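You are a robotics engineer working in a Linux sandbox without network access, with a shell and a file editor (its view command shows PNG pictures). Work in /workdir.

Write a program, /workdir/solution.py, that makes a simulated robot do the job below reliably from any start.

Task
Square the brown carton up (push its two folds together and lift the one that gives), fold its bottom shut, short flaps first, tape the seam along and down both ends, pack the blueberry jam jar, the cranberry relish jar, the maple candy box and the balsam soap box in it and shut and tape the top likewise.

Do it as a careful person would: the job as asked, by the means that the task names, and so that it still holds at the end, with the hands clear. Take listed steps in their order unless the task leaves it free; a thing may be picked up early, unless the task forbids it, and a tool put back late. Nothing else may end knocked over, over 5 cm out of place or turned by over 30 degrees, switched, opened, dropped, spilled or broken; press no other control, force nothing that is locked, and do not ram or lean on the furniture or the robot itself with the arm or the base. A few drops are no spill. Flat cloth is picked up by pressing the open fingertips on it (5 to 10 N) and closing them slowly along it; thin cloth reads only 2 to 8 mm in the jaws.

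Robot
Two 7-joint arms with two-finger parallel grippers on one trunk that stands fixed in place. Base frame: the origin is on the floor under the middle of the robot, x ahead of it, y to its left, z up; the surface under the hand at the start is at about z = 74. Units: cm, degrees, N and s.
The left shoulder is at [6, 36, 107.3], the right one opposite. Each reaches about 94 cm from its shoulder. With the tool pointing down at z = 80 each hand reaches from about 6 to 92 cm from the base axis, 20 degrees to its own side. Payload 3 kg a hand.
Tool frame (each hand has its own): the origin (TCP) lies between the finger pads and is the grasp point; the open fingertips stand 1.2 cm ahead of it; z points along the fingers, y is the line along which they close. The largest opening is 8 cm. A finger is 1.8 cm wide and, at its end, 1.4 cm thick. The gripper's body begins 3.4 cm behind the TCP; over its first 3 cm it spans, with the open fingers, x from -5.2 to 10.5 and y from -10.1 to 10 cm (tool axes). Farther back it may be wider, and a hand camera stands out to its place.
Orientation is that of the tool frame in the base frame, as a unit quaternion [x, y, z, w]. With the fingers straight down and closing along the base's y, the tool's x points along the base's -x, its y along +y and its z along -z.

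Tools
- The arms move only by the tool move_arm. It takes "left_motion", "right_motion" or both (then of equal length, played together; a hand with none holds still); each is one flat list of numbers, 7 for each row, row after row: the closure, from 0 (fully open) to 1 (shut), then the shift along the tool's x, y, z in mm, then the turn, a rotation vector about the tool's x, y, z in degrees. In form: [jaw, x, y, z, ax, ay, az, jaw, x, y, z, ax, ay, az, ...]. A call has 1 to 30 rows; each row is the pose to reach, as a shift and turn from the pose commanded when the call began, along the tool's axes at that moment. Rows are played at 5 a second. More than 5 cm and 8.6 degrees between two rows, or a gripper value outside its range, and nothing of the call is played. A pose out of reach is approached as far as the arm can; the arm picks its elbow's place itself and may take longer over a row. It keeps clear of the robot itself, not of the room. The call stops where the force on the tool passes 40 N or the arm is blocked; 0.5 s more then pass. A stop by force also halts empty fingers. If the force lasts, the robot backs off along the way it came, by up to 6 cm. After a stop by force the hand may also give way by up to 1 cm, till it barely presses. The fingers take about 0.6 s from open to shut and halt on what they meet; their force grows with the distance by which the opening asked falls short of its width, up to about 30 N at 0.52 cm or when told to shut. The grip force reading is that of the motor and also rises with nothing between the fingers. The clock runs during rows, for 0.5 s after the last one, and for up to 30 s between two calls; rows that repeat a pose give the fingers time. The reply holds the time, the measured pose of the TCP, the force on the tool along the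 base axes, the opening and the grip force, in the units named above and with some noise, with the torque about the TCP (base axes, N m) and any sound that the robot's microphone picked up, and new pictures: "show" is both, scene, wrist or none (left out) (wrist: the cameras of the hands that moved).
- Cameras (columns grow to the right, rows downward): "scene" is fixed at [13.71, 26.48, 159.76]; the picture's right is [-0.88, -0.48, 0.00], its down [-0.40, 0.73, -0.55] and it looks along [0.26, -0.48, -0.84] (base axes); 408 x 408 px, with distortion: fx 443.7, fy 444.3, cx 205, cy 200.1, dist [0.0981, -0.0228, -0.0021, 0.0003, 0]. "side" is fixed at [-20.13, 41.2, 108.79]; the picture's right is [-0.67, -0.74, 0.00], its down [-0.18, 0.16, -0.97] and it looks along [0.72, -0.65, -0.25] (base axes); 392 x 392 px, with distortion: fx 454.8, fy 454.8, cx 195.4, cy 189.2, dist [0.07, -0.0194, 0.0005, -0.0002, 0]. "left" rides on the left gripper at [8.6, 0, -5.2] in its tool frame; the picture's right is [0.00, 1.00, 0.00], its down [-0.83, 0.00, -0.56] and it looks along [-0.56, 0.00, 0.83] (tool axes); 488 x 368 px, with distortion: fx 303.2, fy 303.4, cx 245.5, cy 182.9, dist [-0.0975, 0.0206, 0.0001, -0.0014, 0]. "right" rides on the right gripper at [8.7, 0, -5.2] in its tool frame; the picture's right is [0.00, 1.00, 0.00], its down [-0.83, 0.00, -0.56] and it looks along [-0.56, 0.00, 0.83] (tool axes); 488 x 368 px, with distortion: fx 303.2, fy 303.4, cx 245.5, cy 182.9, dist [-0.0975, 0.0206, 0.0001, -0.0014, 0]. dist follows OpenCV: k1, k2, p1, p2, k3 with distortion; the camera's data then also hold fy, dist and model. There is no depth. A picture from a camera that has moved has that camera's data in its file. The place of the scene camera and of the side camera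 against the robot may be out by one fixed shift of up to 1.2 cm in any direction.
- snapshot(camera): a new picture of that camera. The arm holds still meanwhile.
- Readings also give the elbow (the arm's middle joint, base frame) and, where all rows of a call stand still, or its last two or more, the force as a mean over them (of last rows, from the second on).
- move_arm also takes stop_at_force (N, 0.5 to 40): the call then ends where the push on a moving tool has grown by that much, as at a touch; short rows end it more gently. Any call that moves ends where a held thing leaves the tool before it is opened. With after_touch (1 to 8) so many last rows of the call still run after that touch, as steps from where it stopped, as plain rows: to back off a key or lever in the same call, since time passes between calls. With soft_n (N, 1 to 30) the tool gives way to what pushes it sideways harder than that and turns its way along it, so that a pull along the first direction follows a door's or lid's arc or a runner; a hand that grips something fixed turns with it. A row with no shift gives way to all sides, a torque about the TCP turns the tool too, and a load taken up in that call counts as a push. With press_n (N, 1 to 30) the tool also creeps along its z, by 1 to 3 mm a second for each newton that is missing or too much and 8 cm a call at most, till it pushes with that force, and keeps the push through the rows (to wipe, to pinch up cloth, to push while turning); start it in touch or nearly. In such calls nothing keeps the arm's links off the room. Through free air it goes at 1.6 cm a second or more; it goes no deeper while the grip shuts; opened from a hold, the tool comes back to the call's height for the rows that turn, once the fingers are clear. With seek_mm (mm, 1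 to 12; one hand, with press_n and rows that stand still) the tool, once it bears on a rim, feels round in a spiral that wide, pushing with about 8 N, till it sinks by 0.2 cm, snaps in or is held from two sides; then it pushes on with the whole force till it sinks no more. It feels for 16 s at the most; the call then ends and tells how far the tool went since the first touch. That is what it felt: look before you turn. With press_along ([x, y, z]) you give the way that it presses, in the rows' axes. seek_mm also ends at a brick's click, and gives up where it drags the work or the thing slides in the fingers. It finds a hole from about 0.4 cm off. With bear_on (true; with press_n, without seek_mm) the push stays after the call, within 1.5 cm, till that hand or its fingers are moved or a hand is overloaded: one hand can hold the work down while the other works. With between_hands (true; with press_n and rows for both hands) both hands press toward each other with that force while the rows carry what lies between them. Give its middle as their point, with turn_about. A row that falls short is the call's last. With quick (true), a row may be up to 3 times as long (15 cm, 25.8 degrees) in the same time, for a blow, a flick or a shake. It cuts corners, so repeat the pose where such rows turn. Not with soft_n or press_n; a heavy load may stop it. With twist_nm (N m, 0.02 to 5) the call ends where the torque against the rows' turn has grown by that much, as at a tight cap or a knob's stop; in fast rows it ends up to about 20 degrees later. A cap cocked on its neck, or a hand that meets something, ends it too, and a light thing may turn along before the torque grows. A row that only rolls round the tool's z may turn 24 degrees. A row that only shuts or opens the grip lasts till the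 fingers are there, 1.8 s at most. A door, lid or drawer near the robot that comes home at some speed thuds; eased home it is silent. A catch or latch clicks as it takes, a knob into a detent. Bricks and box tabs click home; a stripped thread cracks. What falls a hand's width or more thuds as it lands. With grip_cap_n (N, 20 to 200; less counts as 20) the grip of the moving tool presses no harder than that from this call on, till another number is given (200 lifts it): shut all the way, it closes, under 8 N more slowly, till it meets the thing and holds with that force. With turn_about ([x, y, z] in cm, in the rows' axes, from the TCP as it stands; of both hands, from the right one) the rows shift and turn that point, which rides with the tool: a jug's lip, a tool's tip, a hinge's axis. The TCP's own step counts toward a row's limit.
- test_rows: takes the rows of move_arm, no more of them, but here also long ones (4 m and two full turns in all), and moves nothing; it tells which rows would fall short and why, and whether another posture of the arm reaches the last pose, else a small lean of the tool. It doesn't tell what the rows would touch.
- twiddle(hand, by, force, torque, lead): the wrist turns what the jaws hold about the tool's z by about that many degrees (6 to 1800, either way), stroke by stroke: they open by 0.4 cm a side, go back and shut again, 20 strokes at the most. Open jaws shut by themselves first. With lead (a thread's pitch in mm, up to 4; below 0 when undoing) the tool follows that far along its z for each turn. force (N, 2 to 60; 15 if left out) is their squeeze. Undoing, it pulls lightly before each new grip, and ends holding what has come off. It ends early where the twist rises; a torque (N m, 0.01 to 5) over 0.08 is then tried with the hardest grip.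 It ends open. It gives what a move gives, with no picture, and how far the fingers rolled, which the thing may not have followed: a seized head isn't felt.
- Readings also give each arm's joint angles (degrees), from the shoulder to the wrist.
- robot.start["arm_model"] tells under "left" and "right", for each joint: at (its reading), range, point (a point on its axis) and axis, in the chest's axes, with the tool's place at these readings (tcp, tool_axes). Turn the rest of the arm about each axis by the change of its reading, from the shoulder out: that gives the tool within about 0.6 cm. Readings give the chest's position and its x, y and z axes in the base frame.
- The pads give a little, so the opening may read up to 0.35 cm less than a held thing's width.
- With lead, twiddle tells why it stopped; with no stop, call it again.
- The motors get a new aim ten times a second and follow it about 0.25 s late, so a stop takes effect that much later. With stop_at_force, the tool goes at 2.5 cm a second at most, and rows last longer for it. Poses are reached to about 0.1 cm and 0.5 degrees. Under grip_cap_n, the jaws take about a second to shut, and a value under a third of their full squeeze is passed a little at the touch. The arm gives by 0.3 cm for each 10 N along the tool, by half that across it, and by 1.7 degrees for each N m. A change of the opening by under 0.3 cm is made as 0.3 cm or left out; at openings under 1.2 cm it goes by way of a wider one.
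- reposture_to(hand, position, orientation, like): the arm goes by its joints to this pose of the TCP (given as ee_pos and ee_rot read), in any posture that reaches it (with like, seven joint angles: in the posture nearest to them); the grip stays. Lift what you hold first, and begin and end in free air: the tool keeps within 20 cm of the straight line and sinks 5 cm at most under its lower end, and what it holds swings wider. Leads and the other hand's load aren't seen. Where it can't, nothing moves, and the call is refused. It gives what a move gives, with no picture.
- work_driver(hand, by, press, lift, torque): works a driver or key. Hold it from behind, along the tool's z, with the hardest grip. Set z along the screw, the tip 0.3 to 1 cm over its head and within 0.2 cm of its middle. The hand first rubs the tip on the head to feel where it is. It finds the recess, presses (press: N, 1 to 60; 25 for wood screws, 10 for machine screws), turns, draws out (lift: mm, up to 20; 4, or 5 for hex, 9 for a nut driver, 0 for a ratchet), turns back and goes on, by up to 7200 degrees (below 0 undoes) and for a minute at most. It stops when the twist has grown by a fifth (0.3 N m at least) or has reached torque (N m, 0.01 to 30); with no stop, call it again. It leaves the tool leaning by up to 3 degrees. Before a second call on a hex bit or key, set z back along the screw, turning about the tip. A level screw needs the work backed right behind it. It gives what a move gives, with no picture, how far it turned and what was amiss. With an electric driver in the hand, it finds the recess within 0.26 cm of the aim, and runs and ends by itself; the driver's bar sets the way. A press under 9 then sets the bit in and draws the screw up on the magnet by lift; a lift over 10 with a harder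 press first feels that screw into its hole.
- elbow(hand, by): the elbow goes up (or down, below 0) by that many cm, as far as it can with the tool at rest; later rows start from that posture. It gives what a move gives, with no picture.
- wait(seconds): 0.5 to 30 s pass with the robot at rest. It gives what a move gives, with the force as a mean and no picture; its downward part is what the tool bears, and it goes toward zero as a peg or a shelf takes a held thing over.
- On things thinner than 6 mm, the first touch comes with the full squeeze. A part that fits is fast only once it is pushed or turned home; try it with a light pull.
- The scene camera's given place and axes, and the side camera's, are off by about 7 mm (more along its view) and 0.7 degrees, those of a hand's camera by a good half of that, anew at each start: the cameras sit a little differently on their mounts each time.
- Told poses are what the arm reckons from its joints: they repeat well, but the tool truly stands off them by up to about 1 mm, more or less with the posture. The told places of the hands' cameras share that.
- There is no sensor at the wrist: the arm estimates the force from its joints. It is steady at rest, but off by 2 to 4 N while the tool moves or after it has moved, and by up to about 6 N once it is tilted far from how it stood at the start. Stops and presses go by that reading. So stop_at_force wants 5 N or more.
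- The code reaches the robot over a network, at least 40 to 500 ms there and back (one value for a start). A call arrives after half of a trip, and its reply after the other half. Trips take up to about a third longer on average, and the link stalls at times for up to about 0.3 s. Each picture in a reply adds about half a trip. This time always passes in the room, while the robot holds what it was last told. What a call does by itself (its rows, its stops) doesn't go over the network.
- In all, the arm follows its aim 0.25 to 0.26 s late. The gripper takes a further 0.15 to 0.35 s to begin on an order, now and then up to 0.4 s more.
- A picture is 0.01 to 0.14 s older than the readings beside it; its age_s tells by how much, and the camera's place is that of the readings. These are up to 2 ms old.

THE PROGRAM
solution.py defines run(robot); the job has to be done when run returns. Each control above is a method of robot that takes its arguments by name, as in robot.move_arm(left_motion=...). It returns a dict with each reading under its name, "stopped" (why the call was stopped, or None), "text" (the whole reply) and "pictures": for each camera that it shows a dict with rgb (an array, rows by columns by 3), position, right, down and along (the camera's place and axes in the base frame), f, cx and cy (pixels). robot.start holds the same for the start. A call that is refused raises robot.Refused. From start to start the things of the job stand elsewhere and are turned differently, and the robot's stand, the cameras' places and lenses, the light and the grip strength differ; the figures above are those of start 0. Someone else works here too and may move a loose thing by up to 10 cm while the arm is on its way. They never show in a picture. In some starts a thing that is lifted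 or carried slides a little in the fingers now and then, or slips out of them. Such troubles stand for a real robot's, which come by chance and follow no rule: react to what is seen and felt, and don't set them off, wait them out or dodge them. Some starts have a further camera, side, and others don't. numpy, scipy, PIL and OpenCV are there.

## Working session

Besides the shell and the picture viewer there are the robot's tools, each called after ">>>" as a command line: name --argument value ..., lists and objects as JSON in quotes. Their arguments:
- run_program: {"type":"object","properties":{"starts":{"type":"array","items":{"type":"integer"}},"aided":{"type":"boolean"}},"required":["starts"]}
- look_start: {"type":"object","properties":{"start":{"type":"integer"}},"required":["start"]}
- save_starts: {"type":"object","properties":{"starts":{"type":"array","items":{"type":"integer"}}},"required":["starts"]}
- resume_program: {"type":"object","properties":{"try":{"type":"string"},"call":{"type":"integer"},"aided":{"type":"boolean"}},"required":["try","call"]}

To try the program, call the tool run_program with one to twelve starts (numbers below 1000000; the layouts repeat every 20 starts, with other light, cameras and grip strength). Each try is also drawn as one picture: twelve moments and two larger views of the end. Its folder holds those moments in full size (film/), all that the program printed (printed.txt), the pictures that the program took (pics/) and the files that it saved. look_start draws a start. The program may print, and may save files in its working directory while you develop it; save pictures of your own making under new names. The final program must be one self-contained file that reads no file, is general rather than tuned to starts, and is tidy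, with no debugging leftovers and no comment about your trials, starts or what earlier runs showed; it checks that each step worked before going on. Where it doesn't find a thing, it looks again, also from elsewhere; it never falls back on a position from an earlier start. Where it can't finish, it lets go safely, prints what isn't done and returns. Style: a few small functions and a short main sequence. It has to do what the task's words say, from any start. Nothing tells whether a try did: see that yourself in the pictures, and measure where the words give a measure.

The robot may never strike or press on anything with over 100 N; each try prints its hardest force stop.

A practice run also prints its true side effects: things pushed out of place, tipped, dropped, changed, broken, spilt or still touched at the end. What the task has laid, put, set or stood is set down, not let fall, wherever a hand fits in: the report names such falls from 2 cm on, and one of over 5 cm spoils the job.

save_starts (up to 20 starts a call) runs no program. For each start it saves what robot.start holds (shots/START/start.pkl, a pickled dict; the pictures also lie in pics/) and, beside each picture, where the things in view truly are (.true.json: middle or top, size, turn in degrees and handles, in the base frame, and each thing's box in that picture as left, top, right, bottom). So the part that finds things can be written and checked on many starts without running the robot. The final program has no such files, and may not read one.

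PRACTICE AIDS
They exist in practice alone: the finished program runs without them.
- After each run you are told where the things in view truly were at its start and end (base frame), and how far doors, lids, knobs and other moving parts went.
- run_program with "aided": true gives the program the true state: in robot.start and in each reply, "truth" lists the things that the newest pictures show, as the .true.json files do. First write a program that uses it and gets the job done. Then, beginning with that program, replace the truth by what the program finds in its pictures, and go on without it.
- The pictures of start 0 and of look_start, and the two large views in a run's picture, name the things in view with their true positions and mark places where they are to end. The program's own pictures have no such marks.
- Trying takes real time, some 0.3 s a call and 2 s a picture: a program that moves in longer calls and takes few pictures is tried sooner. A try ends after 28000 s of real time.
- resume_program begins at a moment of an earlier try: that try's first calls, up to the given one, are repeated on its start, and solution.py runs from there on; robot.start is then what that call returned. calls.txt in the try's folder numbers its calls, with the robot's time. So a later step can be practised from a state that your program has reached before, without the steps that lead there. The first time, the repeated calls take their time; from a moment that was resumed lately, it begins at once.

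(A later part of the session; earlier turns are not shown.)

```bash
cd /workdir && cat runs/054_start101/log.txt | cut -c1-260 | tail -75
```

```text
#173 took tape gun [ 49.59 -55.79  12.62] ([49.2, -55.8, 78.8], 12.0, 0) o 2.21
    ~174 t=465.3 tape gun rel [-4.08  1.72  1.03] z 103 tilt 2 o 2.21 g 23.8 F [ 1.8  1.5 -6.5] T [ 0.26  0.54 -0.02]
  !181 move_arm in ['seal', 'lay_tape'] heard: snap, rip
      lim 182 left j7=116 hold_down
      lim 183 left j7=116 hold_down
#183 hold [ 2.4 -1.3 17.7]
    ~185 t=508.5 tape gun rel [-4.36  1.42  1.06] z 105 tilt 91 o 2.31 g 23.9 F [ 2.9 -2.7 -4.5] T [-0.3   0.36  0.38]
    ~186 t=512.0 tape gun rel [-4.63  0.9   0.97] z 100 tilt 92 o 2.52 g 23.9 F [ 1.4 -7.6 -3.6] T [-0.08  0.3   0.78]
  !187 move_arm in ['roll', 'carry'] heard: snap
    ~188 t=518.0 tape gun rel [-4.56  1.39  0.98] z 115 tilt 90 o 2.35 g 24.1 F [ 1.8 -2.  -5.4] T [-0.27  0.54  0.07]
    ~192 t=530.7 tape gun rel [-4.5   1.75  1.14] z 77 tilt 1 o 2.21 g 24.2 F [1.7 1.4 0.2] T [ 0.45  0.11 -0.13]
#199 locate [  44.46  -25.18 -108.88    0.  ] 0.89 babo=90 bawa=88 frbo=90 lebo=93 ribo=90 tilt 90 ([44.3, -25.5, 92.1], -110.0)
    contrast [0.42 0.43 0.44 0.44 0.44 0.44 0.43 0.42 0.46 0.44 0.44]
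      lim 202 right j7=118 look
    contrast [0.01 0.01 0.   0.06]
#209 hold [-0.5  2.3 18.6]
#210 long True [ 2.4 -0.8 15.2]
#212 locate [  44.72  -25.27 -109.16    0.  ] 0.59 babo=90 bawa=88 frbo=90 lebo=93 ribo=90 tilt 90 ([44.4, -25.6, 92.1], -110.0)
#219 took tape gun [ 49.29 -55.87  12.53] ([49.0, -56.0, 78.8], 13.0, 0) o 2.21
    ~220 t=593.9 tape gun rel [-4.07  1.75  0.99] z 103 tilt 1 o 2.21 g 23.9 F [ 2.3  0.4 -4.8] T [0.33 0.62 0.05]
      lim 228 left j7=115 hold_down
      lim 229 left j7=116 hold_down
#229 hold [ 1.8 -1.  19.6]
    ~231 t=637.0 tape gun rel [-4.28  1.46  1.12] z 105 tilt 90 o 2.31 g 23.7 F [ 3.2 -2.6 -2.9] T [-0.24  0.13  0.42]
    ~232 t=640.5 tape gun rel [-4.42  1.06  0.99] z 99 tilt 91 o 2.48 g 23.7 F [ 0.8 -6.9 -4.3] T [-0.15  0.27  0.97]
  !233 move_arm in ['roll', 'carry'] heard: snap
    ~234 t=646.5 tape gun rel [-4.42  1.4   1.05] z 115 tilt 89 o 2.31 g 23.8 F [ 2.3 -2.8 -5.9] T [-0.3   0.71  0.05]
    ~236 t=653.6 tape gun rel [-4.36  1.78  1.17] z 103 tilt 3 o 2.21 g 24.1 F [ 0.9  0.9 -3.4] T [ 0.29  0.59 -0.  ]
#245 locate [  44.52  -25.22 -108.77    0.  ] 0.88 babo=90 bawa=88 frbo=90 lebo=93 ribo=90 tilt 90 ([44.3, -25.5, 92.1], -110.0)
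    contrast [0.41 0.43 0.43 0.44 0.44 0.43 0.42 0.43 0.44 0.44 0.44]
      lim 248 right j7=118 look
    contrast [0.31 0.3  0.3  0.3 ]
    contrast [0.24 0.23 0.24 0.24]
#251 KEEP 4 t=685
#253 locate [  44.54  -25.27 -108.94    0.  ] 0.89 babo=90 bawa=88 frbo=90 lebo=93 ribo=90 tilt 90 ([44.3, -25.5, 92.1], -110.0)
#271 locate [  44.3   -24.18 -111.44    0.  ] 0.93 babo=90 bawa=88 frbo=90 lebo=90 ribo=90 tilt 90 ([44.0, -24.4, 74.8], -111.0)
#271 KEEP 5 t=738
#286 locate [  44.39  -24.12 -111.92    0.  ] 0.76 babo=90 bato=-88 bawa=88 frbo=90 frto=-86 lebo=90 leto=-85 ribo=90 rito=-86 tilt 90 ([44.2, -24.4, 74.8], -111.0)
#286 KEEP 6 t=782
#295 took blueberry jam jar [ 59.32  10.38 246.97] ([59.3, 10.4, 78.8], 62.0, 0) o 4.96
    ~296 t=808.2 blueberry rel [-1.    0.01  2.76] z 95 tilt 0 o 4.96 g 18.8 F [ 0.  -0.9 -1.8] T [-0.18 -0.17  0.03]
#302 packed blueberry jam jar ([41.3, -22.9, 77.2], 165.0, 0)
#306 locate [  44.4   -24.05 -112.05    0.  ] 0.76 babo=90 bato=-88 bawa=88 frbo=90 frto=-86 lebo=90 leto=-85 ribo=90 rito=-86 tilt 90 ([44.2, -24.4, 74.8], -111.0)
#326 took cranberry relish jar [ 50.52  21.62 -30.35] ([50.6, 21.5, 78.8], -42.0, 0) o 5.0
    ~327 t=877.6 cranberry rel [-1.03  0.01  2.77] z 95 tilt 0 o 5.0 g 18.6 F [ 0.6 -1.4 -2.3] T [-0.02  0.06  0.17]
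#334 packed cranberry relish jar ([47.7, -25.4, 77.2], -126.0, 0)
#338 locate [  44.46  -24.16 -112.09    0.  ] 0.77 babo=90 bato=-88 bawa=88 frbo=90 frto=-86 lebo=90 leto=-85 ribo=90 rito=-86 tilt 90 ([44.2, -24.4, 74.8], -111.0)
#347 took maple candy box [ 49.03  32.06 283.75] ([49.1, 32.2, 77.5], 105.0, 0) o 4.9
    ~348 t=926.0 maple can rel [ 2.5  -0.2   3.54] z 95 tilt 27 o 4.9 g 17.8 F [ 0.  -0.4 -0.8] T [-0.21  0.03  0.12]
  !351 move_arm in ['set_down', 'carry'] stopped in row 5 (left hand): the force on the tool changed by as much as was asked
    ~353 t=935.7 maple can rel [1.3  0.29 6.27] z 82 tilt 0 o 5.81 g 0.0 F [ 0.2 -0.9  0.7] T [-0.2  -0.07  0.03]
#356 packed maple candy box ([40.9, -30.8, 76.2], 165.0, 0)
#360 locate [  44.5   -24.26 -111.51    0.  ] 0.78 babo=90 bato=-88 bawa=88 frbo=90 frto=-86 lebo=90 leto=-85 ribo=90 rito=-86 tilt 90 ([44.3, -24.5, 74.8], -111.0)
#369 took balsam soap box [ 40.72  21.25 179.34] ([40.7, 21.3, 77.5], -180.0, 0) o 4.79
    ~370 t=976.7 balsam so rel [ 1.73 -0.09  2.89] z 95 tilt 19 o 4.79 g 18.5 F [ 0.5 -1.1 -1.9] T [-0.13 -0.05  0.12]
  !373 move_arm in ['set_down', 'carry'] stopped in row 4 (left hand): the force on the tool changed by as much as was asked
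    ~375 t=987.4 balsam so rel [ 0.33 -0.56  6.06] z 82 tilt 0 o 5.78 g 0.0 F [ 0.8 -1.4 -1. ] T [-0.16 -0.06  0.14]
#378 packed balsam soap box ([47.3, -17.6, 76.2], 154.0, 0)
#382 locate [  44.7   -24.22 -112.16    0.  ] 0.76 babo=90 bato=-88 bawa=88 frbo=90 frto=-86 lebo=90 leto=-85 ribo=90 rito=-86 tilt 90 ([44.5, -24.5, 74.8], -111.0)
#382 KEEP 7 t=1000
#389 raised babo=90 bato=-88 bawa=88 frbo=90 frto=-86 lebo=90 leto=9 ribo=90 rito=10 tilt 90 ([44.7, -24.2, 74.8], -112.0)
#401 short True babo=90 bato=-87 bawa=88 frbo=90 frto=-86 lebo=90 leto=84 ribo=90 rito=88 tilt 90 ([44.7, -24.2, 74.8], -112.0)
  !404 move_arm in ['fold_long', 'sweep'] stopped in row 30 (right hand): the force on the tool changed by as much as was asked
#408 long False [ 0.3 -1.2 -1.2]
#413 raised babo=90 bato=-24 bawa=88 frbo=90 frto=10 lebo=90 leto=83 ribo=90 rito=88 tilt 90 ([46.8, -24.6, 74.8], -112.0)
#425 short True babo=90 bato=-24 bawa=88 frbo=90 frto=10 lebo=90 leto=84 ribo=90 rito=94 tilt 90 ([46.8, -24.6, 74.8], -112.0)
#433 hold [ 0.  -3.4 19.6]
#434 long True [-0.2 -3.2 20.3]
#436 locate [  47.2   -24.39 -111.24    0.  ] 0.76 babo=90 bato=90 bawa=88 frbo=90 frto=85 lebo=90 leto=92 ribo=90 rito=94 tilt 90 ([46.9, -24.5, 74.8], -111.0)
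#443 took tape gun [ 49.38 -55.96  12.79] ([49.2, -56.0, 78.8], 13.0, 1) o 2.21
    ~444 t=1206.0 tape gun rel [-4.2   1.74  1.09] z 103 tilt 2 o 2.21 g 23.7 F [ 0.3 -0.7 -5.9] T [ 0.14  0.35 -0.01]
  !447 move_arm in ['roll', 'carry'] the right upper arm leant on something, up to 33 N / stopped in row 10 (left hand): the force on the tool passed its limit at 72 N (the readings are from after the stop) (hand on the other arm)
  !448 wait in ['carry', 'wait'] the right upper arm leant on something, up to 5 N
STOP stopped in row 10 (left hand): the force on the tool passed its limit at 72 N (the readings are from after the stop) (hand on the other arm); the commanded pose is now the measured one ['run:1242', 'seal_top:1113', 'seal:994', 'again:554', 'lay_tape:947',
#448 END t=1221 | l [ 41.5 -29.5  86.9] F[-1. -0.  5.] o8.0 [39, 44, 24, 96, -118, 21, 112] | r [56.6 -0.2 96.4] F[ 3. -3. -6.] o2.2 [16, 67, 10, 42, 41, 130, 74]
```

```bash
cd /workdir && sed -n 298,312p runs/054_start100/calls.txt | cut -c1-200; ls runs/054_start100/pics | tail -20; ls runs/054_start100/film; cat tools_m.py; cat tmp/ov.py
```

```text
298 667.1 s reposture_to
299 670.1 s move_arm
300 670.3 s snapshot
301 671.6 s move_arm
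302 673.3 s reposture_to
303 677.0 s move_arm
304 683.6 s move_arm
305 685.1 s move_arm
306 687.6 s move_arm
307 688.6 s move_arm
308 688.7 s snapshot
309 690.7 s move_arm
310 695.7 s move_arm
311 716.4 s wait
312 718.0 s move_arm
346_right.json
346_right.png
354_scene.json
354_scene.png
363_right.json
363_right.png
367_scene.json
367_scene.png
373_scene.json
373_scene.png
383_right.json
383_right.png
386_scene.json
386_scene.png
392_scene.json
392_scene.png
402_right.json
402_right.png
405_scene.json
405_scene.png
00_0s.png
01_38s.png
02_85s.png
03_123s.png
04_187s.png
05_303s.png
06_420s.png
07_606s.png
08_664s.png
09_728s.png
10_809s.png
11_862s.png
import cv2, numpy as np, sys
def mont(files, out, cols=2, scale=2, labels=None):
    ims=[cv2.imread(f) if isinstance(f,str) else f for f in files]
    ims=[cv2.resize(i,None,fx=scale,fy=scale,interpolation=cv2.INTER_CUBIC if scale>=1 else cv2.INTER_AREA) for i in ims]
    h=max(i.shape[0] for i in ims); w=max(i.shape[1] for i in ims)
    rows=(len(ims)+cols-1)//cols
    M=np.zeros((rows*h,cols*w,3),np.uint8)
    for k,i in enumerate(ims):
        r,c=divmod(k,cols); M[r*h:r*h+i.shape[0],c*w:c*w+i.shape[1]]=i
        if labels: cv2.putText(M,str(labels[k]),(c*w+4,r*h+16),0,0.55,(0,255,255),2)
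    cv2.imwrite(out,M)
if __name__=='__main__':
    out=sys.argv[1]; cols=int(sys.argv[2]); sc=float(sys.argv[3]); f=sys.argv[4:]
    mont(f,out,cols,sc,[x.split('/')[-1][:-4] for x in f])
import sys; sys.path.insert(0,'/workdir')
import os; os.chdir('/workdir/tmp')
from solution import *
from tools_c import load
def getview(run,n,hand='right'):
    d=pickle.loads(zlib.decompress(base64.b64decode(open(f'/workdir/runs/{run}/keep_0.txt').read())))
    c=load(f'/workdir/runs/{run}/pics/{n}_{hand}'); return View(c,d['gains'][hand],d['offset'][hand]),c
def draw(v,c,shape,place,k=2):
    im=cv2.resize(c['rgb'][:,:,::-1].copy(),None,fx=k,fy=k)
    m=cv2.resize(v.masks[shape.colour],None,fx=k,fy=k)>0.5
    im[m^ndimage.binary_erosion(m)]=(255,0,255)
    for p in v.pixels(placed(shape.outline[:,:3],place))[0]: cv2.circle(im,(int(p[0]*k+k/2),int(p[1]*k+k/2)),2,(0,255,0),-1)
    return im
if __name__=='__main__':
    out=[]
    for run,n,g in (('050_start71',327,vec(43.9,-20.5,-107,0)),('050_start64',310,vec(43,-23.3,-105,0))):
        v,c=getview(run,n); p,s=fit([v],SPREAD,g,vec(12,12,30,0)); print(p,s); out.append(draw(v,c,SPREAD,p))
    cv2.imwrite('/workdir/tmp/a.png',np.hstack(out))
```

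```bash
cd /workdir && tail -22 runs/054_start105/log.txt | cut -c1-250; echo; tail -22 runs/054_start107/log.txt | cut -c1-250; grep -n "left the tool" runs/*/log.txt | cut -c1-220
```

```text
#235 packed maple candy box ([38.5, -30.2, 76.2], 163.0, 0)
#239 locate [  42.04  -24.03 -113.15    0.  ] 0.77 babo=90 bato=-84 bawa=88 frbo=90 frto=-84 lebo=90 leto=-84 ribo=90 rito=-85 tilt 90 ([42.1, -24.3, 74.8], -112.0)
#248 took balsam soap box [  37.12   24.22 -237.1 ] ([37.1, 24.2, 77.5], 123.0, 0) o 4.78
    ~249 t=561.9 balsam so rel [ 1.45 -0.06  3.02] z 95 tilt 32 o 4.78 g 16.7 F [-1.5 -2.4 -1.3] T [-0.06 -0.05  0.07]
  !251 move_arm in ['set_down', 'carry'] stopped in row 6 (left hand): the force on the tool changed by as much as was asked
    ~253 t=569.3 balsam so rel [ 0.7  -0.41  4.98] z 81 tilt 0 o 5.78 g 0.1 F [-2.9 -1.3  0.3] T [-0.04 -0.36 -0.1 ]
#256 packed balsam soap box ([44.6, -17.5, 76.2], 151.0, 0)
#260 locate [  42.06  -24.08 -113.17    0.  ] 0.77 babo=90 bato=-84 bawa=88 frbo=90 frto=-84 lebo=90 leto=-84 ribo=90 rito=-85 tilt 90 ([42.1, -24.3, 74.8], -112.0)
#260 KEEP 7 t=580
#267 raised babo=90 bato=-84 bawa=88 frbo=90 frto=-83 lebo=90 leto=10 ribo=90 rito=10 tilt 90 ([42.2, -24.2, 74.8], -112.0)
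#279 short True babo=90 bato=-84 bawa=88 frbo=90 frto=-83 lebo=90 leto=84 ribo=90 rito=91 tilt 90 ([42.2, -24.2, 74.8], -112.0)
      lim 281 left j7=115 fold_long
#287 hold [-5.4 -0.2 19. ]
#288 long True [-2.6 -1.6 18.6]
#290 locate [  42.31  -24.17 -112.41    0.  ] 0.6 babo=90 bato=90 bawa=89 frbo=90 frto=90 lebo=90 leto=91 ribo=90 rito=91 tilt 90 ([42.5, -24.2, 74.8], -112.0)
#297 took tape gun [ 42.22 -55.15   7.45] ([42.4, -55.4, 78.9], 8.0, 0) o 2.19
    ~298 t=678.0 tape gun rel [-4.5   1.74  0.87] z 103 tilt 0 o 2.19 g 44.9 F [ 0.1 -1.3 -3.2] T [-0.33  0.06  0.22]
  !299 move_arm in ['roll', 'carry'] heard: thud / stopped in row 7 (right hand): the held thing left the tool
    ~299 t=680.3 tape gun rel [-4.19 -0.39  0.35] z 105 tilt 0 o 0.0 g 32.0 F [ 1.2  0.3 -0.9] T [-0.25 -0.04  0.23]
#305 locate [  42.32  -24.16 -112.41    0.  ] 0.59 babo=90 bato=88 bawa=89 frbo=90 frto=89 lebo=90 leto=90 ribo=90 rito=91 tilt 90 ([42.5, -24.2, 74.8], -112.0)
STOP the tape gun is not in sight ['run:1242', 'seal_top:1113', 'seal:994', 'again:554', 'lay_tape:944', 'g:1211', 'take:514', 'inspect:422', 'search:411']
#315 END t=702 | l [ 39.1 -29.3  87.1] F[-1. -1.  6.] o8.0 [35, 44, 30, 99, -123, 23, 114] | r [ 60.4 -66.3 108.9] F[ 1. -0. -1.] o8.0 [-19, 30, -25, 76, 35, 102, 41]

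#100 KEEP 2 t=205
#110 locate [  42.6   -24.92 -112.75    0.81] 0.94 bawa=89 tilt 90 ([42.5, -25.1, 92.1], -113.0)
#110 KEEP 3 t=225
#123 short True bawa=90 lebo=90 ribo=91 tilt 90 ([42.6, -24.8, 92.1], -113.0)
#130 hold [-3.4  1.8 19.3]
#131 long True [-0.9  0.  20.9]
#133 locate [  42.37  -25.05 -108.6     0.  ] 0.5 babo=90 bawa=88 frbo=90 lebo=90 ribo=91 tilt 90 ([42.6, -25.3, 92.1], -109.0)
#140 took tape gun [ 52.17 -53.29  10.77] ([52.2, -53.6, 78.6], 11.0, 2) o 2.21
    ~141 t=303.4 tape gun rel [-4.13  1.67  1.17] z 103 tilt 2 o 2.21 g 24.6 F [-2.2 -0.1 -5.2] T [0.13 0.02 0.27]
    ~146 t=321.2 tape gun rel [-4.11  1.97  1.17] z 111 tilt 91 o 2.29 g 24.3 F [ 2.3  2.8 -6.3] T [-0.02  0.06 -0.16]
      lim 149 left j7=117 hold_down
      lim 150 left j7=117 hold_down
#150 hold [-1.   0.8 22.2]
    ~152 t=342.8 tape gun rel [-4.46  1.52  1.1 ] z 105 tilt 90 o 2.29 g 23.9 F [ 0.1 -0.5 -3.6] T [ 0.1  -0.19  0.34]
    ~153 t=345.9 tape gun rel [-4.72  1.07  1.07] z 99 tilt 91 o 2.47 g 24.4 F [-0.8 -3.1 -2.8] T [0.54 0.01 0.83]
  !154 move_arm in ['roll', 'carry'] heard: snap
    ~155 t=351.2 tape gun rel [-4.63  1.6   1.18] z 115 tilt 90 o 2.26 g 24.0 F [ 0.2  0.  -6.2] T [-0.12  0.12  0.47]
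  !157 move_arm in ['lay_down', 'carry'] heard: thud / stopped in row 15 (right hand): the held thing left the tool
    ~157 t=357.7 tape gun rel [ 7.32 -5.43 23.27] z 103 tilt 166 o 0.0 g 17.7 F [-0.2 -0.9  0.7] T [ 0.08 -0.09  0.1 ]
    ~158 t=359.3 tape gun rel [10.07 -6.62 24.27] z 103 tilt 176 o 0.0 g 17.7 F [ 0.1 -1.5  0.8] T [ 0.01 -0.11  0.1 ]
STOP the tape gun is not in sight ['run:1242', 'seal_bottom:1005', 'seal:996', 'again:554', 'return_gun:975', 'g:1211', 'take:514', 'inspect:422', 'search:411']
#171 END t=378 | l [ 40.4 -13.9 106.3] F[-0.  1.  1.] o8.0 [34, 0, 21, 129, -80, 22, 98] | r [ 60.3 -66.3 109. ] F[-2. -1. -2.] o8.0 [-16, 30, -30, 76, 37, 103, 40]
runs/048_start51/log.txt:26:  !156 move_arm in ['lay_tape', 'carry'] stopped in row 5 (right hand): the held thing left the tool
runs/049_start51/log.txt:32:  !156 move_arm in ['lay_tape', 'carry'] stopped in row 6 (right hand): the held thing left the tool
runs/050_start71/log.txt:45:  !235 move_arm in ['put_in', 'carry'] stopped in row 4 (left hand): the held thing left the tool
runs/054_start105/log.txt:66:  !299 move_arm in ['roll', 'carry'] heard: thud / stopped in row 7 (right hand): the held thing left the tool
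runs/054_start107/log.txt:31:  !157 move_arm in ['lay_down', 'carry'] heard: thud / stopped in row 15 (right hand): the held thing left the tool
```

```bash
cd /workdir && ls runs/054_start100/pics | sed -n 60,100p | grep png | tr '\n' ' '; python3 tools_m.py tmp/a.png 3 1.3 runs/054_start100/pics/346_right.png runs/054_start100/pics/354_scene.png runs/054_start100/pics/363_right.png runs/054_start105/film/11_*.png runs/054_start107/film/11_*.png runs/054_start107/film/10_*.png
```

```text
203_right.png 205_right.png 207_right.png 209_right.png 229_right.png 246_right.png 250_left.png 252_left.png 260_left.png 262_left.png 264_left.png 275_scene.png 279_right.png 283_left.png 285_left.png 297_scene.png 301_right.png 305_left.png 307_left.png 320_scene.png 324_right.png 
```

View /workdir/tmp/a.png

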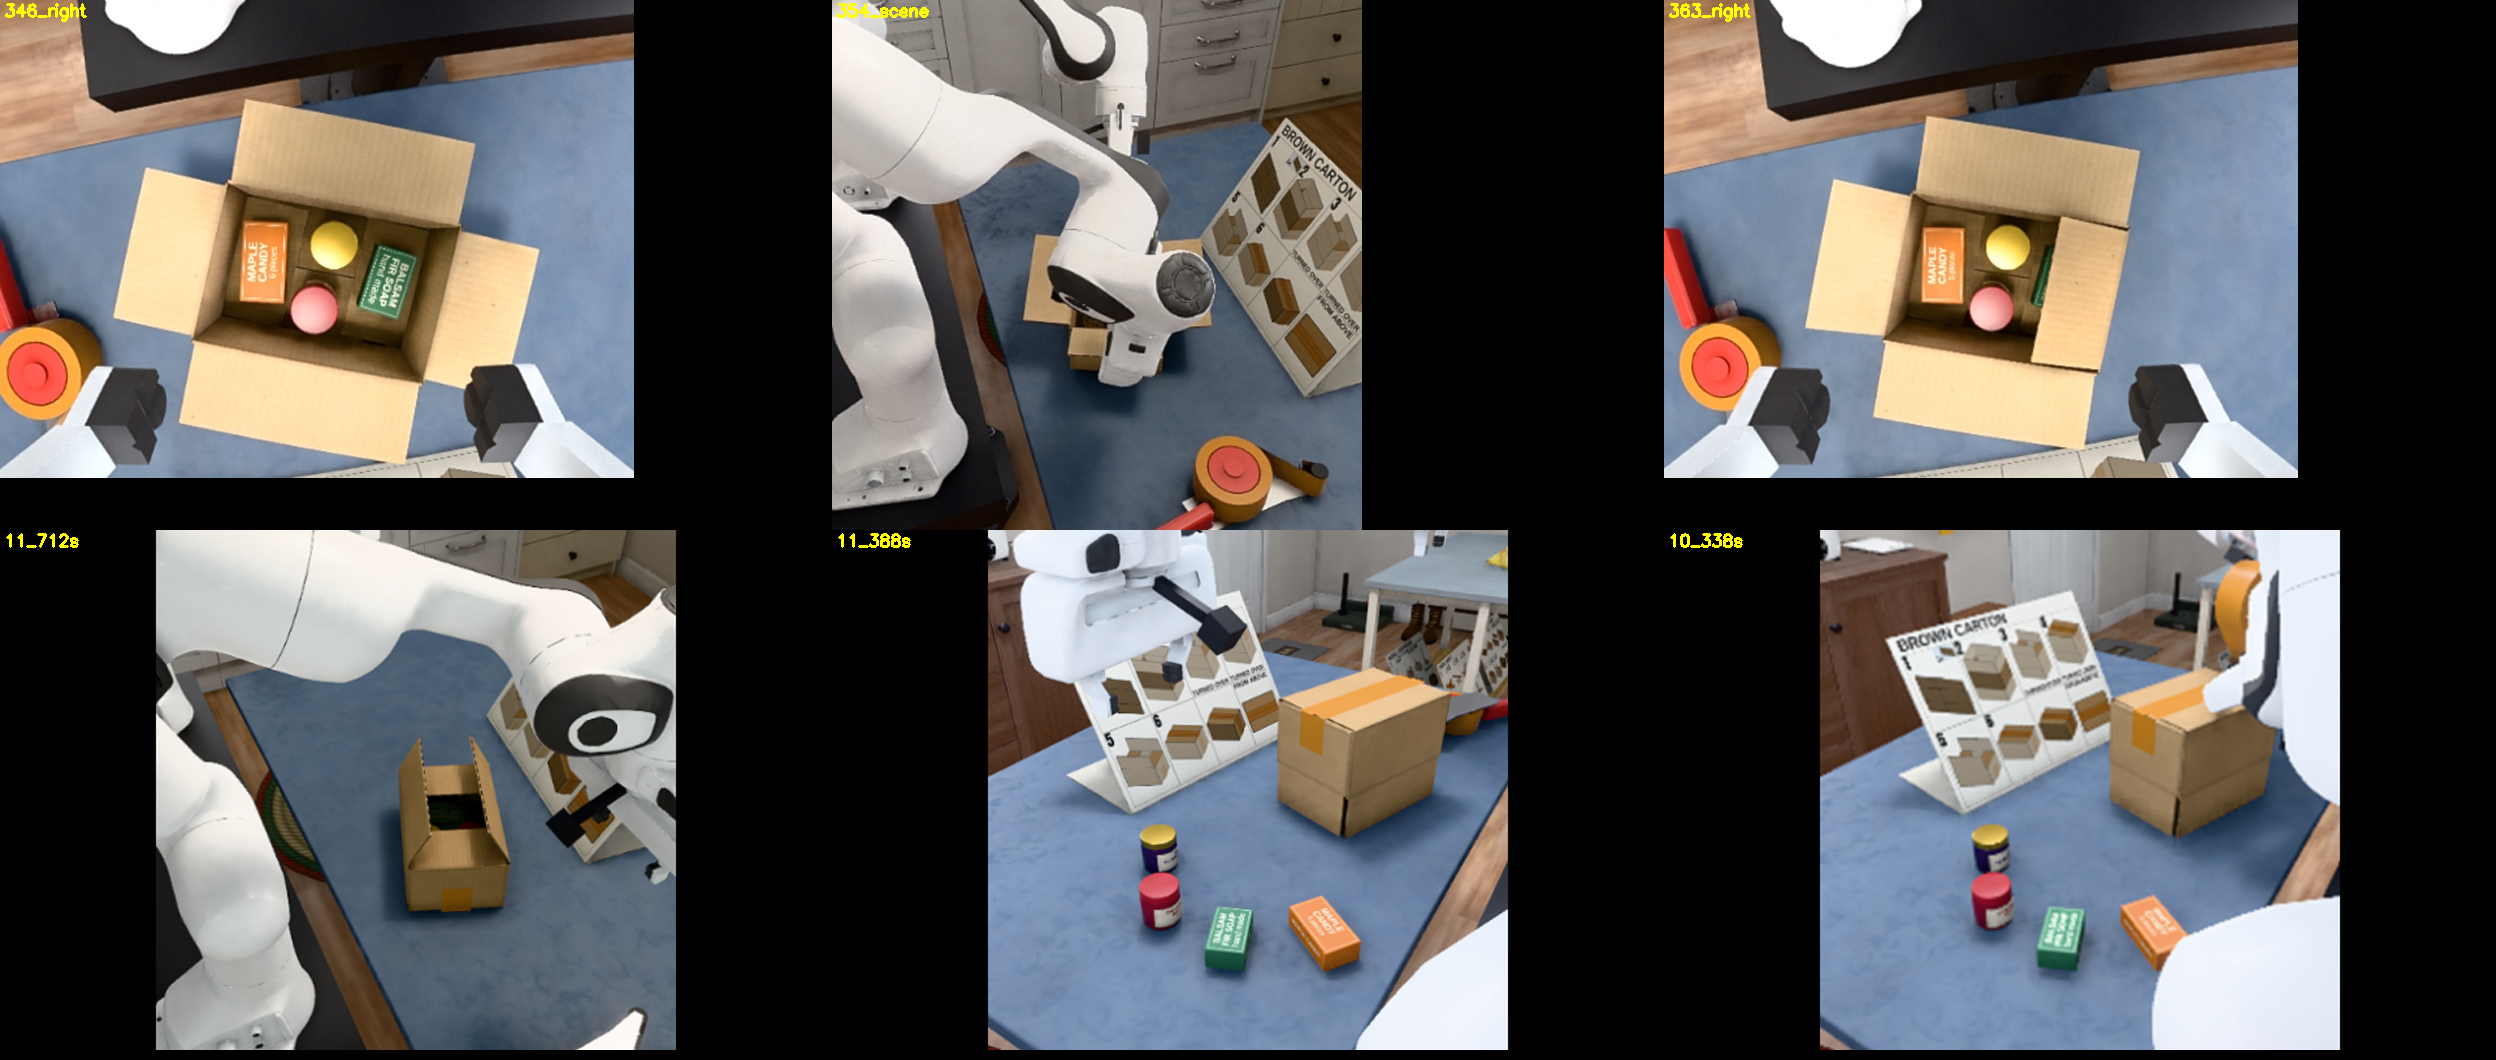

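```bash
cd /workdir && ls runs/054_start102/pics/*.png | sed 's/.*\///' | tr '\n' ' '; ls runs/054_start101/pics/*.png | sed 's/.*\///' | tr '\n' ' '
```

```text
000_left.png 000_right.png 000_scene.png 000_side.png 006_left.png 007_right.png 009_left.png 011_right.png 014_right.png 016_right.png 019_left.png 021_left.png 027_right.png 030_right.png 047_left.png 049_left.png 063_left.png 066_left.png 080_left.png 082_left.png 098_right.png 111_right.png 129_right.png 143_right.png 154_right.png 167_right.png 170_scene.png 180_right.png 182_right.png 184_right.png 217_right.png 219_right.png 221_right.png 231_right.png 233_right.png 236_right.png 269_right.png 271_right.png 273_right.png 283_right.png 285_right.png 287_right.png 319_right.png 321_right.png 323_right.png 000_left.png 000_right.png 000_scene.png 000_side.png 006_left.png 007_right.png 010_left.png 011_right.png 014_right.png 016_right.png 019_left.png 021_left.png 027_right.png 030_right.png 047_left.png 049_left.png 067_right.png 080_right.png 098_right.png 113_right.png 125_right.png 138_right.png 141_scene.png 151_right.png 153_right.png 155_right.png 189_right.png 191_right.png 193_right.png 203_right.png 205_right.png 208_right.png 240_right.png 242_right.png 244_right.png 254_right.png 256_right.png 258_right.png 290_right.png 292_right.png 294_right.png 296_right.png 298_right.png 318_right.png 334_right.png 338_left.png 340_left.png 351_scene.png 355_right.png 359_left.png 361_left.png 368_left.png 370_left.png 372_left.png 384_scene.png 388_right.png 392_left.png 394_left.png 407_scene.png 411_right.png 415_left.png 417_left.png 430_scene.png 434_right.png 442_scene.png 451_right.png 454_scene.png 466_scene.png 475_right.png 478_scene.png 488_right.png 490_right.png 492_right.png 
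```

```bash
cd /workdir && python3 tools_m.py tmp/a.png 3 1.3 runs/054_start102/pics/{221,273,323}_right.png runs/054_start101/pics/{244,296,298}_right.png
```

```text
(no output)
```

View /workdir/tmp/a.png

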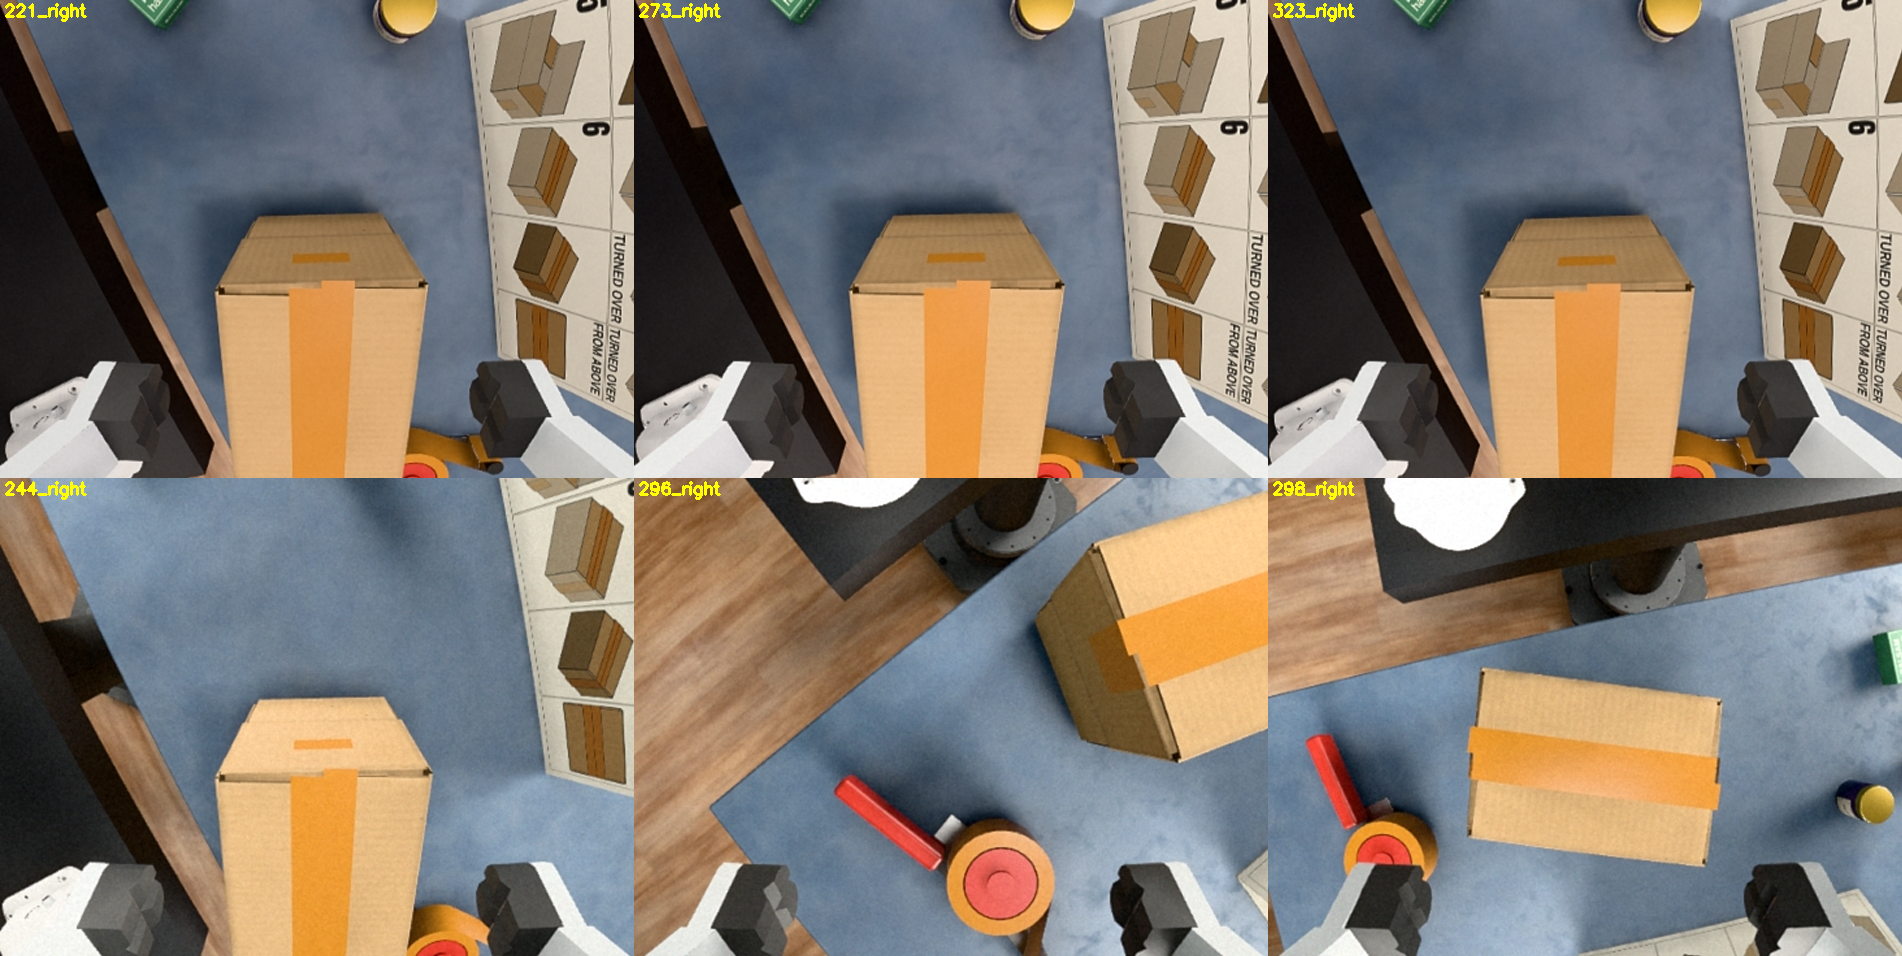

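```bash
cd /workdir && cat sc.py | head -70; cat bk.py | head -70; cat src/t2.py; grep -n "KEEP" runs/054_start102/log.txt
```

```text
from bk import *
exec(open('/workdir/eb2.py').read())
H=('left','right'); SG={'left':-1,'right':1}
HAND=np.array([[0,-7.5,-6.5,3.2],[0,-2.5,-6.5,3.2],[0,2.5,-6.5,3.2],[0,7.5,-6.5,3.2],[9,0,-6,2.5],[-3.5,0,-5,2],[0,0,-12,4.8],[0,0,-17,4.8],[0,0,-23,4.8]])
def spheres(P,path):
    """P (m,n,7,3) -> (m,n,k,3), r"""
    out=[];r=[]
    for a,b,k,rr in((1,2,4,6.5),(2,3,1,6.5),(3,4,5,5.8)):
        for t in np.arange(1,k+1)/k: out.append(P[:,:,a]*(1-t)+P[:,:,b]*t); r.append(rr)
    for x in HAND:
        out.append(np.broadcast_to(np.array([p[0]+p[1]@x[:3] for p in path]),out[0].shape)); r.append(x[3])
    return np.stack(out,2),np.array(r)
def room(Sp,r,lx):
    n=unit(V(-26.5,0,19.3)); top=V(lx+9.65,0,100.5); d=Sp-top; d[...,1]=0
    along=d@unit(V(19.3,0,26.5)); dist=np.where(along<0,d@n,np.linalg.norm(d,axis=-1))
    leaf=(dist-r).min((1,2))
    tab=(Sp[...,2]-74-r).min((1,2))
    trunk=(np.hypot(np.maximum(Sp[:,:,5:,0]-0,0),np.maximum(np.abs(Sp[:,:,5:,1])-25,0))-14-r[5:]).min((1,2))
    return leaf,tab,trunk
def gpath(b,f0=125):
    W=[(-15,-5.5,f0),(-12.55,-5.5,f0),(-12.55,-3.5,(f0+90)/2),(-12.55,-2,90),(-11,1.2,95),(-8,1.2,95),(-5,1.2,95),(0,1.2,90),(4,1.2,85),(11,1.2,70),(12.2,.6,50),(12.55,-0.3,35),(12.55,-5.5,30),(12.55,-5.5,48),(12.55,-5.5,66),(16,-3,66)]
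    return [gun_pose(b,*w) for w in W]
if __name__=='__main__':
    import sys
    from multiprocessing import Pool
    def job(a):
        x,y,d,f0=a; res=[]
        for zt in(92.65,85.45):
            path=gpath(Box((x,y),d,zt),f0); r=BA['right'].paths(path,40,6)
            if r is None: return a,None
            Q,P,m=r; Sp,rr=spheres(P,path); lf,tb,tk=room(Sp,rr,72)
            sc=np.minimum(np.minimum(m/2,lf),np.minimum(tb,tk)); i=sc.argmax(); res.append((sc[i],m[i],lf[i],tk[i],*P[i,1,3]))
        return a,np.array(res)
    A=[(x,y,d,f0) for f0 in(125,95) for d in(120,150,180,210,240,270,300) for x in(36,42,48,54) for y in(-30,-20,-10,0,10)]
    with Pool() as p: R=p.map(job,A)
    R=dict(R)
    for f0 in(125,95):
      print('f0',f0,' cols y=-30..10 for x=36|42|48|54')
      for d in(120,150,180,210,240,270,300):
        print(d,' | '.join(' '.join('  .' if R[x,y,d,f0] is None else '%3.0f'%R[x,y,d,f0][:,0].min() for y in(-30,-20,-10,0,10)) for x in(36,42,48,54)))
import numpy as np,pickle
from scipy.spatial.transform import Rotation as Rot
exec(open('/workdir/lib0.py').read().split('class Rig')[0])
sn=lambda d:np.sin(np.radians(d)); cs=lambda d:np.cos(np.radians(d))
def hd(yaw): return V(cs(yaw),sn(yaw),0)
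class BArm:
    def __init__(s,start,h):
        m=start['arm_model'][h]; c=np.array(start['chest position']); s.h=h
        s.at=np.array(m['at']); s.ax=np.array([unit(a) for a in m['axis']]); s.pt=np.array(m['point'])+c
        s.lo,s.hi=np.array(m['range']).T; s.tcp=np.array(m['tcp'])+c; s.T=np.array(m['tool_axes']).T
        s.K=[np.cross(np.eye(3),a) for a in s.ax]
    def fk(s,q):
        n=len(q); R=np.tile(np.eye(3),(n,1,1)); p=np.zeros((n,3)); A=np.zeros((n,7,3)); P=A.copy(); d=np.radians(q-s.at)[:,:,None,None]
        for i,K in enumerate(s.K):
            A[:,i]=R@s.ax[i]; P[:,i]=R@s.pt[i]+p
            R=R@(np.eye(3)+np.sin(d[:,i])*K+(1-np.cos(d[:,i]))*(K@K)); p=P[:,i]-R@s.pt[i]
        return R@s.tcp+p,R@s.T,A,P
    def ik(s,p,R,q,n=40,mid=0.3):
        for it in range(n+1):
            p0,R0,A,P=s.fk(q)
            e=np.c_[p-p0,20*Rot.from_matrix(R@R0.transpose(0,2,1)).as_rotvec()]
            if it==n: break
            Jt=np.concatenate([np.cross(A,p0[:,None]-P),20*A],2); J=Jt.transpose(0,2,1); Ji=Jt@np.linalg.inv(J@Jt+0.3*np.eye(6))
            dq=(Ji@e[:,:,None])[:,:,0]
            if it<n-3:
                g=-mid*3*((2*q-s.lo-s.hi)/(s.hi-s.lo))**7; dq+=g-(Ji@(J@g[:,:,None]))[:,:,0]
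            dq*=np.minimum(1,0.4/np.maximum(np.abs(dq).max(1,keepdims=True),1e-9))
            q=np.clip(q+np.degrees(dq),s.lo,s.hi)
        return q,np.linalg.norm(e,axis=1),P
    def paths(s,path,n=60,k0=0,q0=None):
        """returns Q (m,len,7), P (m,len,7,3), margin for postures that follow the path"""
        q=s.lo+(0.1+0.8*np.random.default_rng(0).random((n,7)))*(s.hi-s.lo); q[:,0]*=0.6
        if q0 is not None: q=np.array([q0],float)
        q,e,P=s.ik(*path[k0][:2],q,30); q=q[e<0.2]
        if not len(q): return None
        Q=np.zeros((len(q),len(path),7)); PP=np.zeros((len(q),len(path),7,3)); ok=np.ones(len(q),bool)
        for idx in(range(k0,len(path)),range(k0,-1,-1)):
            x=q
            for i in idx:
                x0=x; x,e,P=s.ik(*path[i][:2],x,6,0.1); ok&=(e<0.3)&(np.abs(x-x0).max(1)<45); Q[:,i]=x; PP[:,i]=P
        if not ok.any(): return None
        Q=Q[ok]; return Q,PP[ok],np.minimum(Q-s.lo,s.hi-Q).min((1,2))
S=pickle.load(open('/workdir/shots/14/start.pkl','rb')); BA={h:BArm(S,h) for h in('left','right')}
def best(h,path,k0=0,zel=98,n=60):
    r=BA[h].paths(path,n,k0)
    if r is None: return -1,None,None
    Q,P,m=r; sg=1 if h=='left' else -1
    ok=(P[:,:,3,2].min(1)>zel)&((sg*P[:,:,3,1]).min(1)>14)&(P[:,:,4,2].min(1)>84)
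    if not ok.any(): return -2,None,None
    i=np.argmax(np.where(ok,m,-9)); return m[i],Q[i],P[i]
def gunpath(c,dy,ztop,flip,beta,gx=-4):
    d=hd(dy); out=[]
    for s_,z,ph in [(-12.6,-5,90),(-12.6,-2,90),(-12.6,1.2,85),(-8,1.2,75),(-4,1.2,65),(0,1.2,55),(4,1.2,45),(8,1.2,37),(12.6,1.2,30),(12.6,-2,30),(12.6,-5,30),(12.6,-5,45),(12.6,-5,60)]:
        xg=-(cs(ph)*d+sn(ph)*Z); yg=cs(ph)*Z-sn(ph)*d; zg=np.cross(xg,yg)
        p=V(*c,ztop)+d*s_+Z*z-(14.15-gx)*xg+3.35*yg
        out.append((p,frame(-zg*cs(beta)+xg*sn(beta),yg*flip)))
    return out
BLOB = 'eJzt231sE2UcB/Br146FLBmLdRkJaFFHqomdL3GCDO/YstXZrLMYXNTpvLZPeyV9y70oBcT9YfcSzxDDo5Fh2AwvgRg1zhldRFs1BGOdTiAa/zBmauYmhDUKJIo4r9cXV9Jrub7YAs/vj6bt3fN9Ps/z3D3tP9enenlZEybWs1DHq62ky8VA42N8Bel0w+hXKhews5Cv83Bun1/fa/XSQO/mXKyTpGnSD/nqXhpYvR6GpTkrC3dBXi2eCfklHlvslF3QiAVgq8ICB+BGqDMqjBUBSFXxahvr94FoE6V9DRwajB2t4BXN0GQyPbgglPhixFhoGWqt36Z5yzD9VzsROGX+4AZ1EyF82qrZ8TgBhcPUEmpptBeqOtmHsaIfUpqh1gfuPlq9dn5hPojFq3HKO9Bh8eGJz0rxNYJfcjx5fqK92I+ar2SESSJpwU1pWquGd0drGof9Qr8Dwuhpp4NiYRpPQNTUd4w0jc90GYg23fnhnZp1oV9PmSP9Tz+ZdRTvYN/Txw/PBY/UfxTee+8UvnJ0cp+9azoY0SyEx37+An994kDDvrNn8PDJNy6suPlTXHOx9vnZX6bx9j9/73lI4z2y/8yhSf/Ab7FRaKP0xPjidI5XO0inh4muOqWSHgCWMl0RfPmqvded0EVwMbhBul1N098/NX89n7Ydx1d67XYGsNk6v/DxP4cH6Ymgo9lRY5h8M7lG2Trv+tA0clARxre2bDcMnv4EX9xOGDhjBR4gXu6VPhdpBeIk8FUs6QNaB+dJs5yqWLD2pg3vR0bNbcT9IfPKwNnO0Gfn5mabn1lDLO6Ar3GTPhfQWkmPza+1eLdkyIu1Wh9vHwnetn/ZsdWPPBFKzbOQLoZ0axkv6cuSt0e7av1SxwbilfOz40zjrcSWA90Tt9/4VGqexkqTHgugab+WBi4nQ2k3Cxe4dOi7MzPnencbiLG6o/znYT0xdpfv2NQhNjW01uLiQCx0s2DNnCg26+uMD3sF0TXy6LYdo40p08jxKgq4bNAkrBcFQLqbLBH3Jden3vhjO+E/qOPG29eGXlMev+XbSHcqsEpY2V7K6wYZgpyv/vFCd0cbcfrhoR79bGfoxdqLJ+bevmR5VcDmEEL+u6n67iHEm4pX2WmQLn6T8SXhtq7llZY7F29829NtfC0Nd2CoUKFChQrVtVuKRCXfCd+lOZw8mFv6/1pXEqg0IgRCIARCIARCIARCIARCIAQqnqg0oAyiEoGkRaUCSYoQKJuodCAJEQJl8ZThfV+iH48y24gwTFpUIo+0qNxApfCU398PLMMUXYWgXDKKs2J5pEhPUb6UvEQFABVsovMGSUlyBOURlEWS1wzJD7o8TS4gqTUrkKdgoEJ5CnZVI9DVBZLjyXEjKh9QTjGyQAUSlRgkb1+U55EJwooOkucpPignj8ycInqk/zDmDZIryQbK1M/lny1LJz82np1bq2J5ZE2nHFHOHgQqTl15lxACXUMgVFjyIQkaMJmejaB3qup/aGkjTq4eNn+3/L7QpvfWXf+Vsidk84x21D33jfg8TgBy+n8BcX5E9g=='
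def run(robot):
    rig, scene, place = restore(robot, BLOB)
    try:
        box = shut(rig, Frame(place, BOTTOM_UP), 0); keep('shut1', scene, box.place)
        tape(rig, scene, box, False); keep('taped1', scene, box.place)
        box = turn_over(rig, find_box(rig, box.place, box.z)); keep('turned', scene, box.place)
        open_top(rig, box); keep('opened', scene, box.place)
        for name in GOODS: pack(rig, scene, box, name)
        keep('packed', scene, box.place)
        raise_short(rig, box)
        box = shut(rig, box, -90); keep('shut2', scene, box.place)
        tape(rig, scene, box, True)
    except Trouble:
        print(traceback.format_exc()[-900:]); say('END')
1:#17 KEEP 0 t=27
14:#101 KEEP 1 t=221
16:#113 KEEP 2 t=250
18:#123 KEEP 3 t=272
```

```bash
cd /workdir && ls runs/054_start107/pics/*right.png | tail -6; ls runs/054_start105/pics/*right.png | tail -6; python3 tools_m.py tmp/a.png 4 1 $(ls runs/054_start107/pics/*right.png | tail -5 | head -4) $(ls runs/054_start105/pics/*right.png | tail -5 | head -4) $(ls runs/049_start51/pics/*right.png | tail -4)
```

```text
runs/054_start107/pics/167_right.png
runs/054_start107/pics/197_right.png
runs/054_start107/pics/199_right.png
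runs/054_start107/pics/201_right.png
runs/054_start107/pics/203_right.png
runs/054_start107/pics/206_right.png
runs/054_start105/pics/347_right.png
runs/054_start105/pics/349_right.png
runs/054_start105/pics/351_right.png
runs/054_start105/pics/353_right.png
runs/054_start105/pics/355_right.png
runs/054_start105/pics/357_right.png
```

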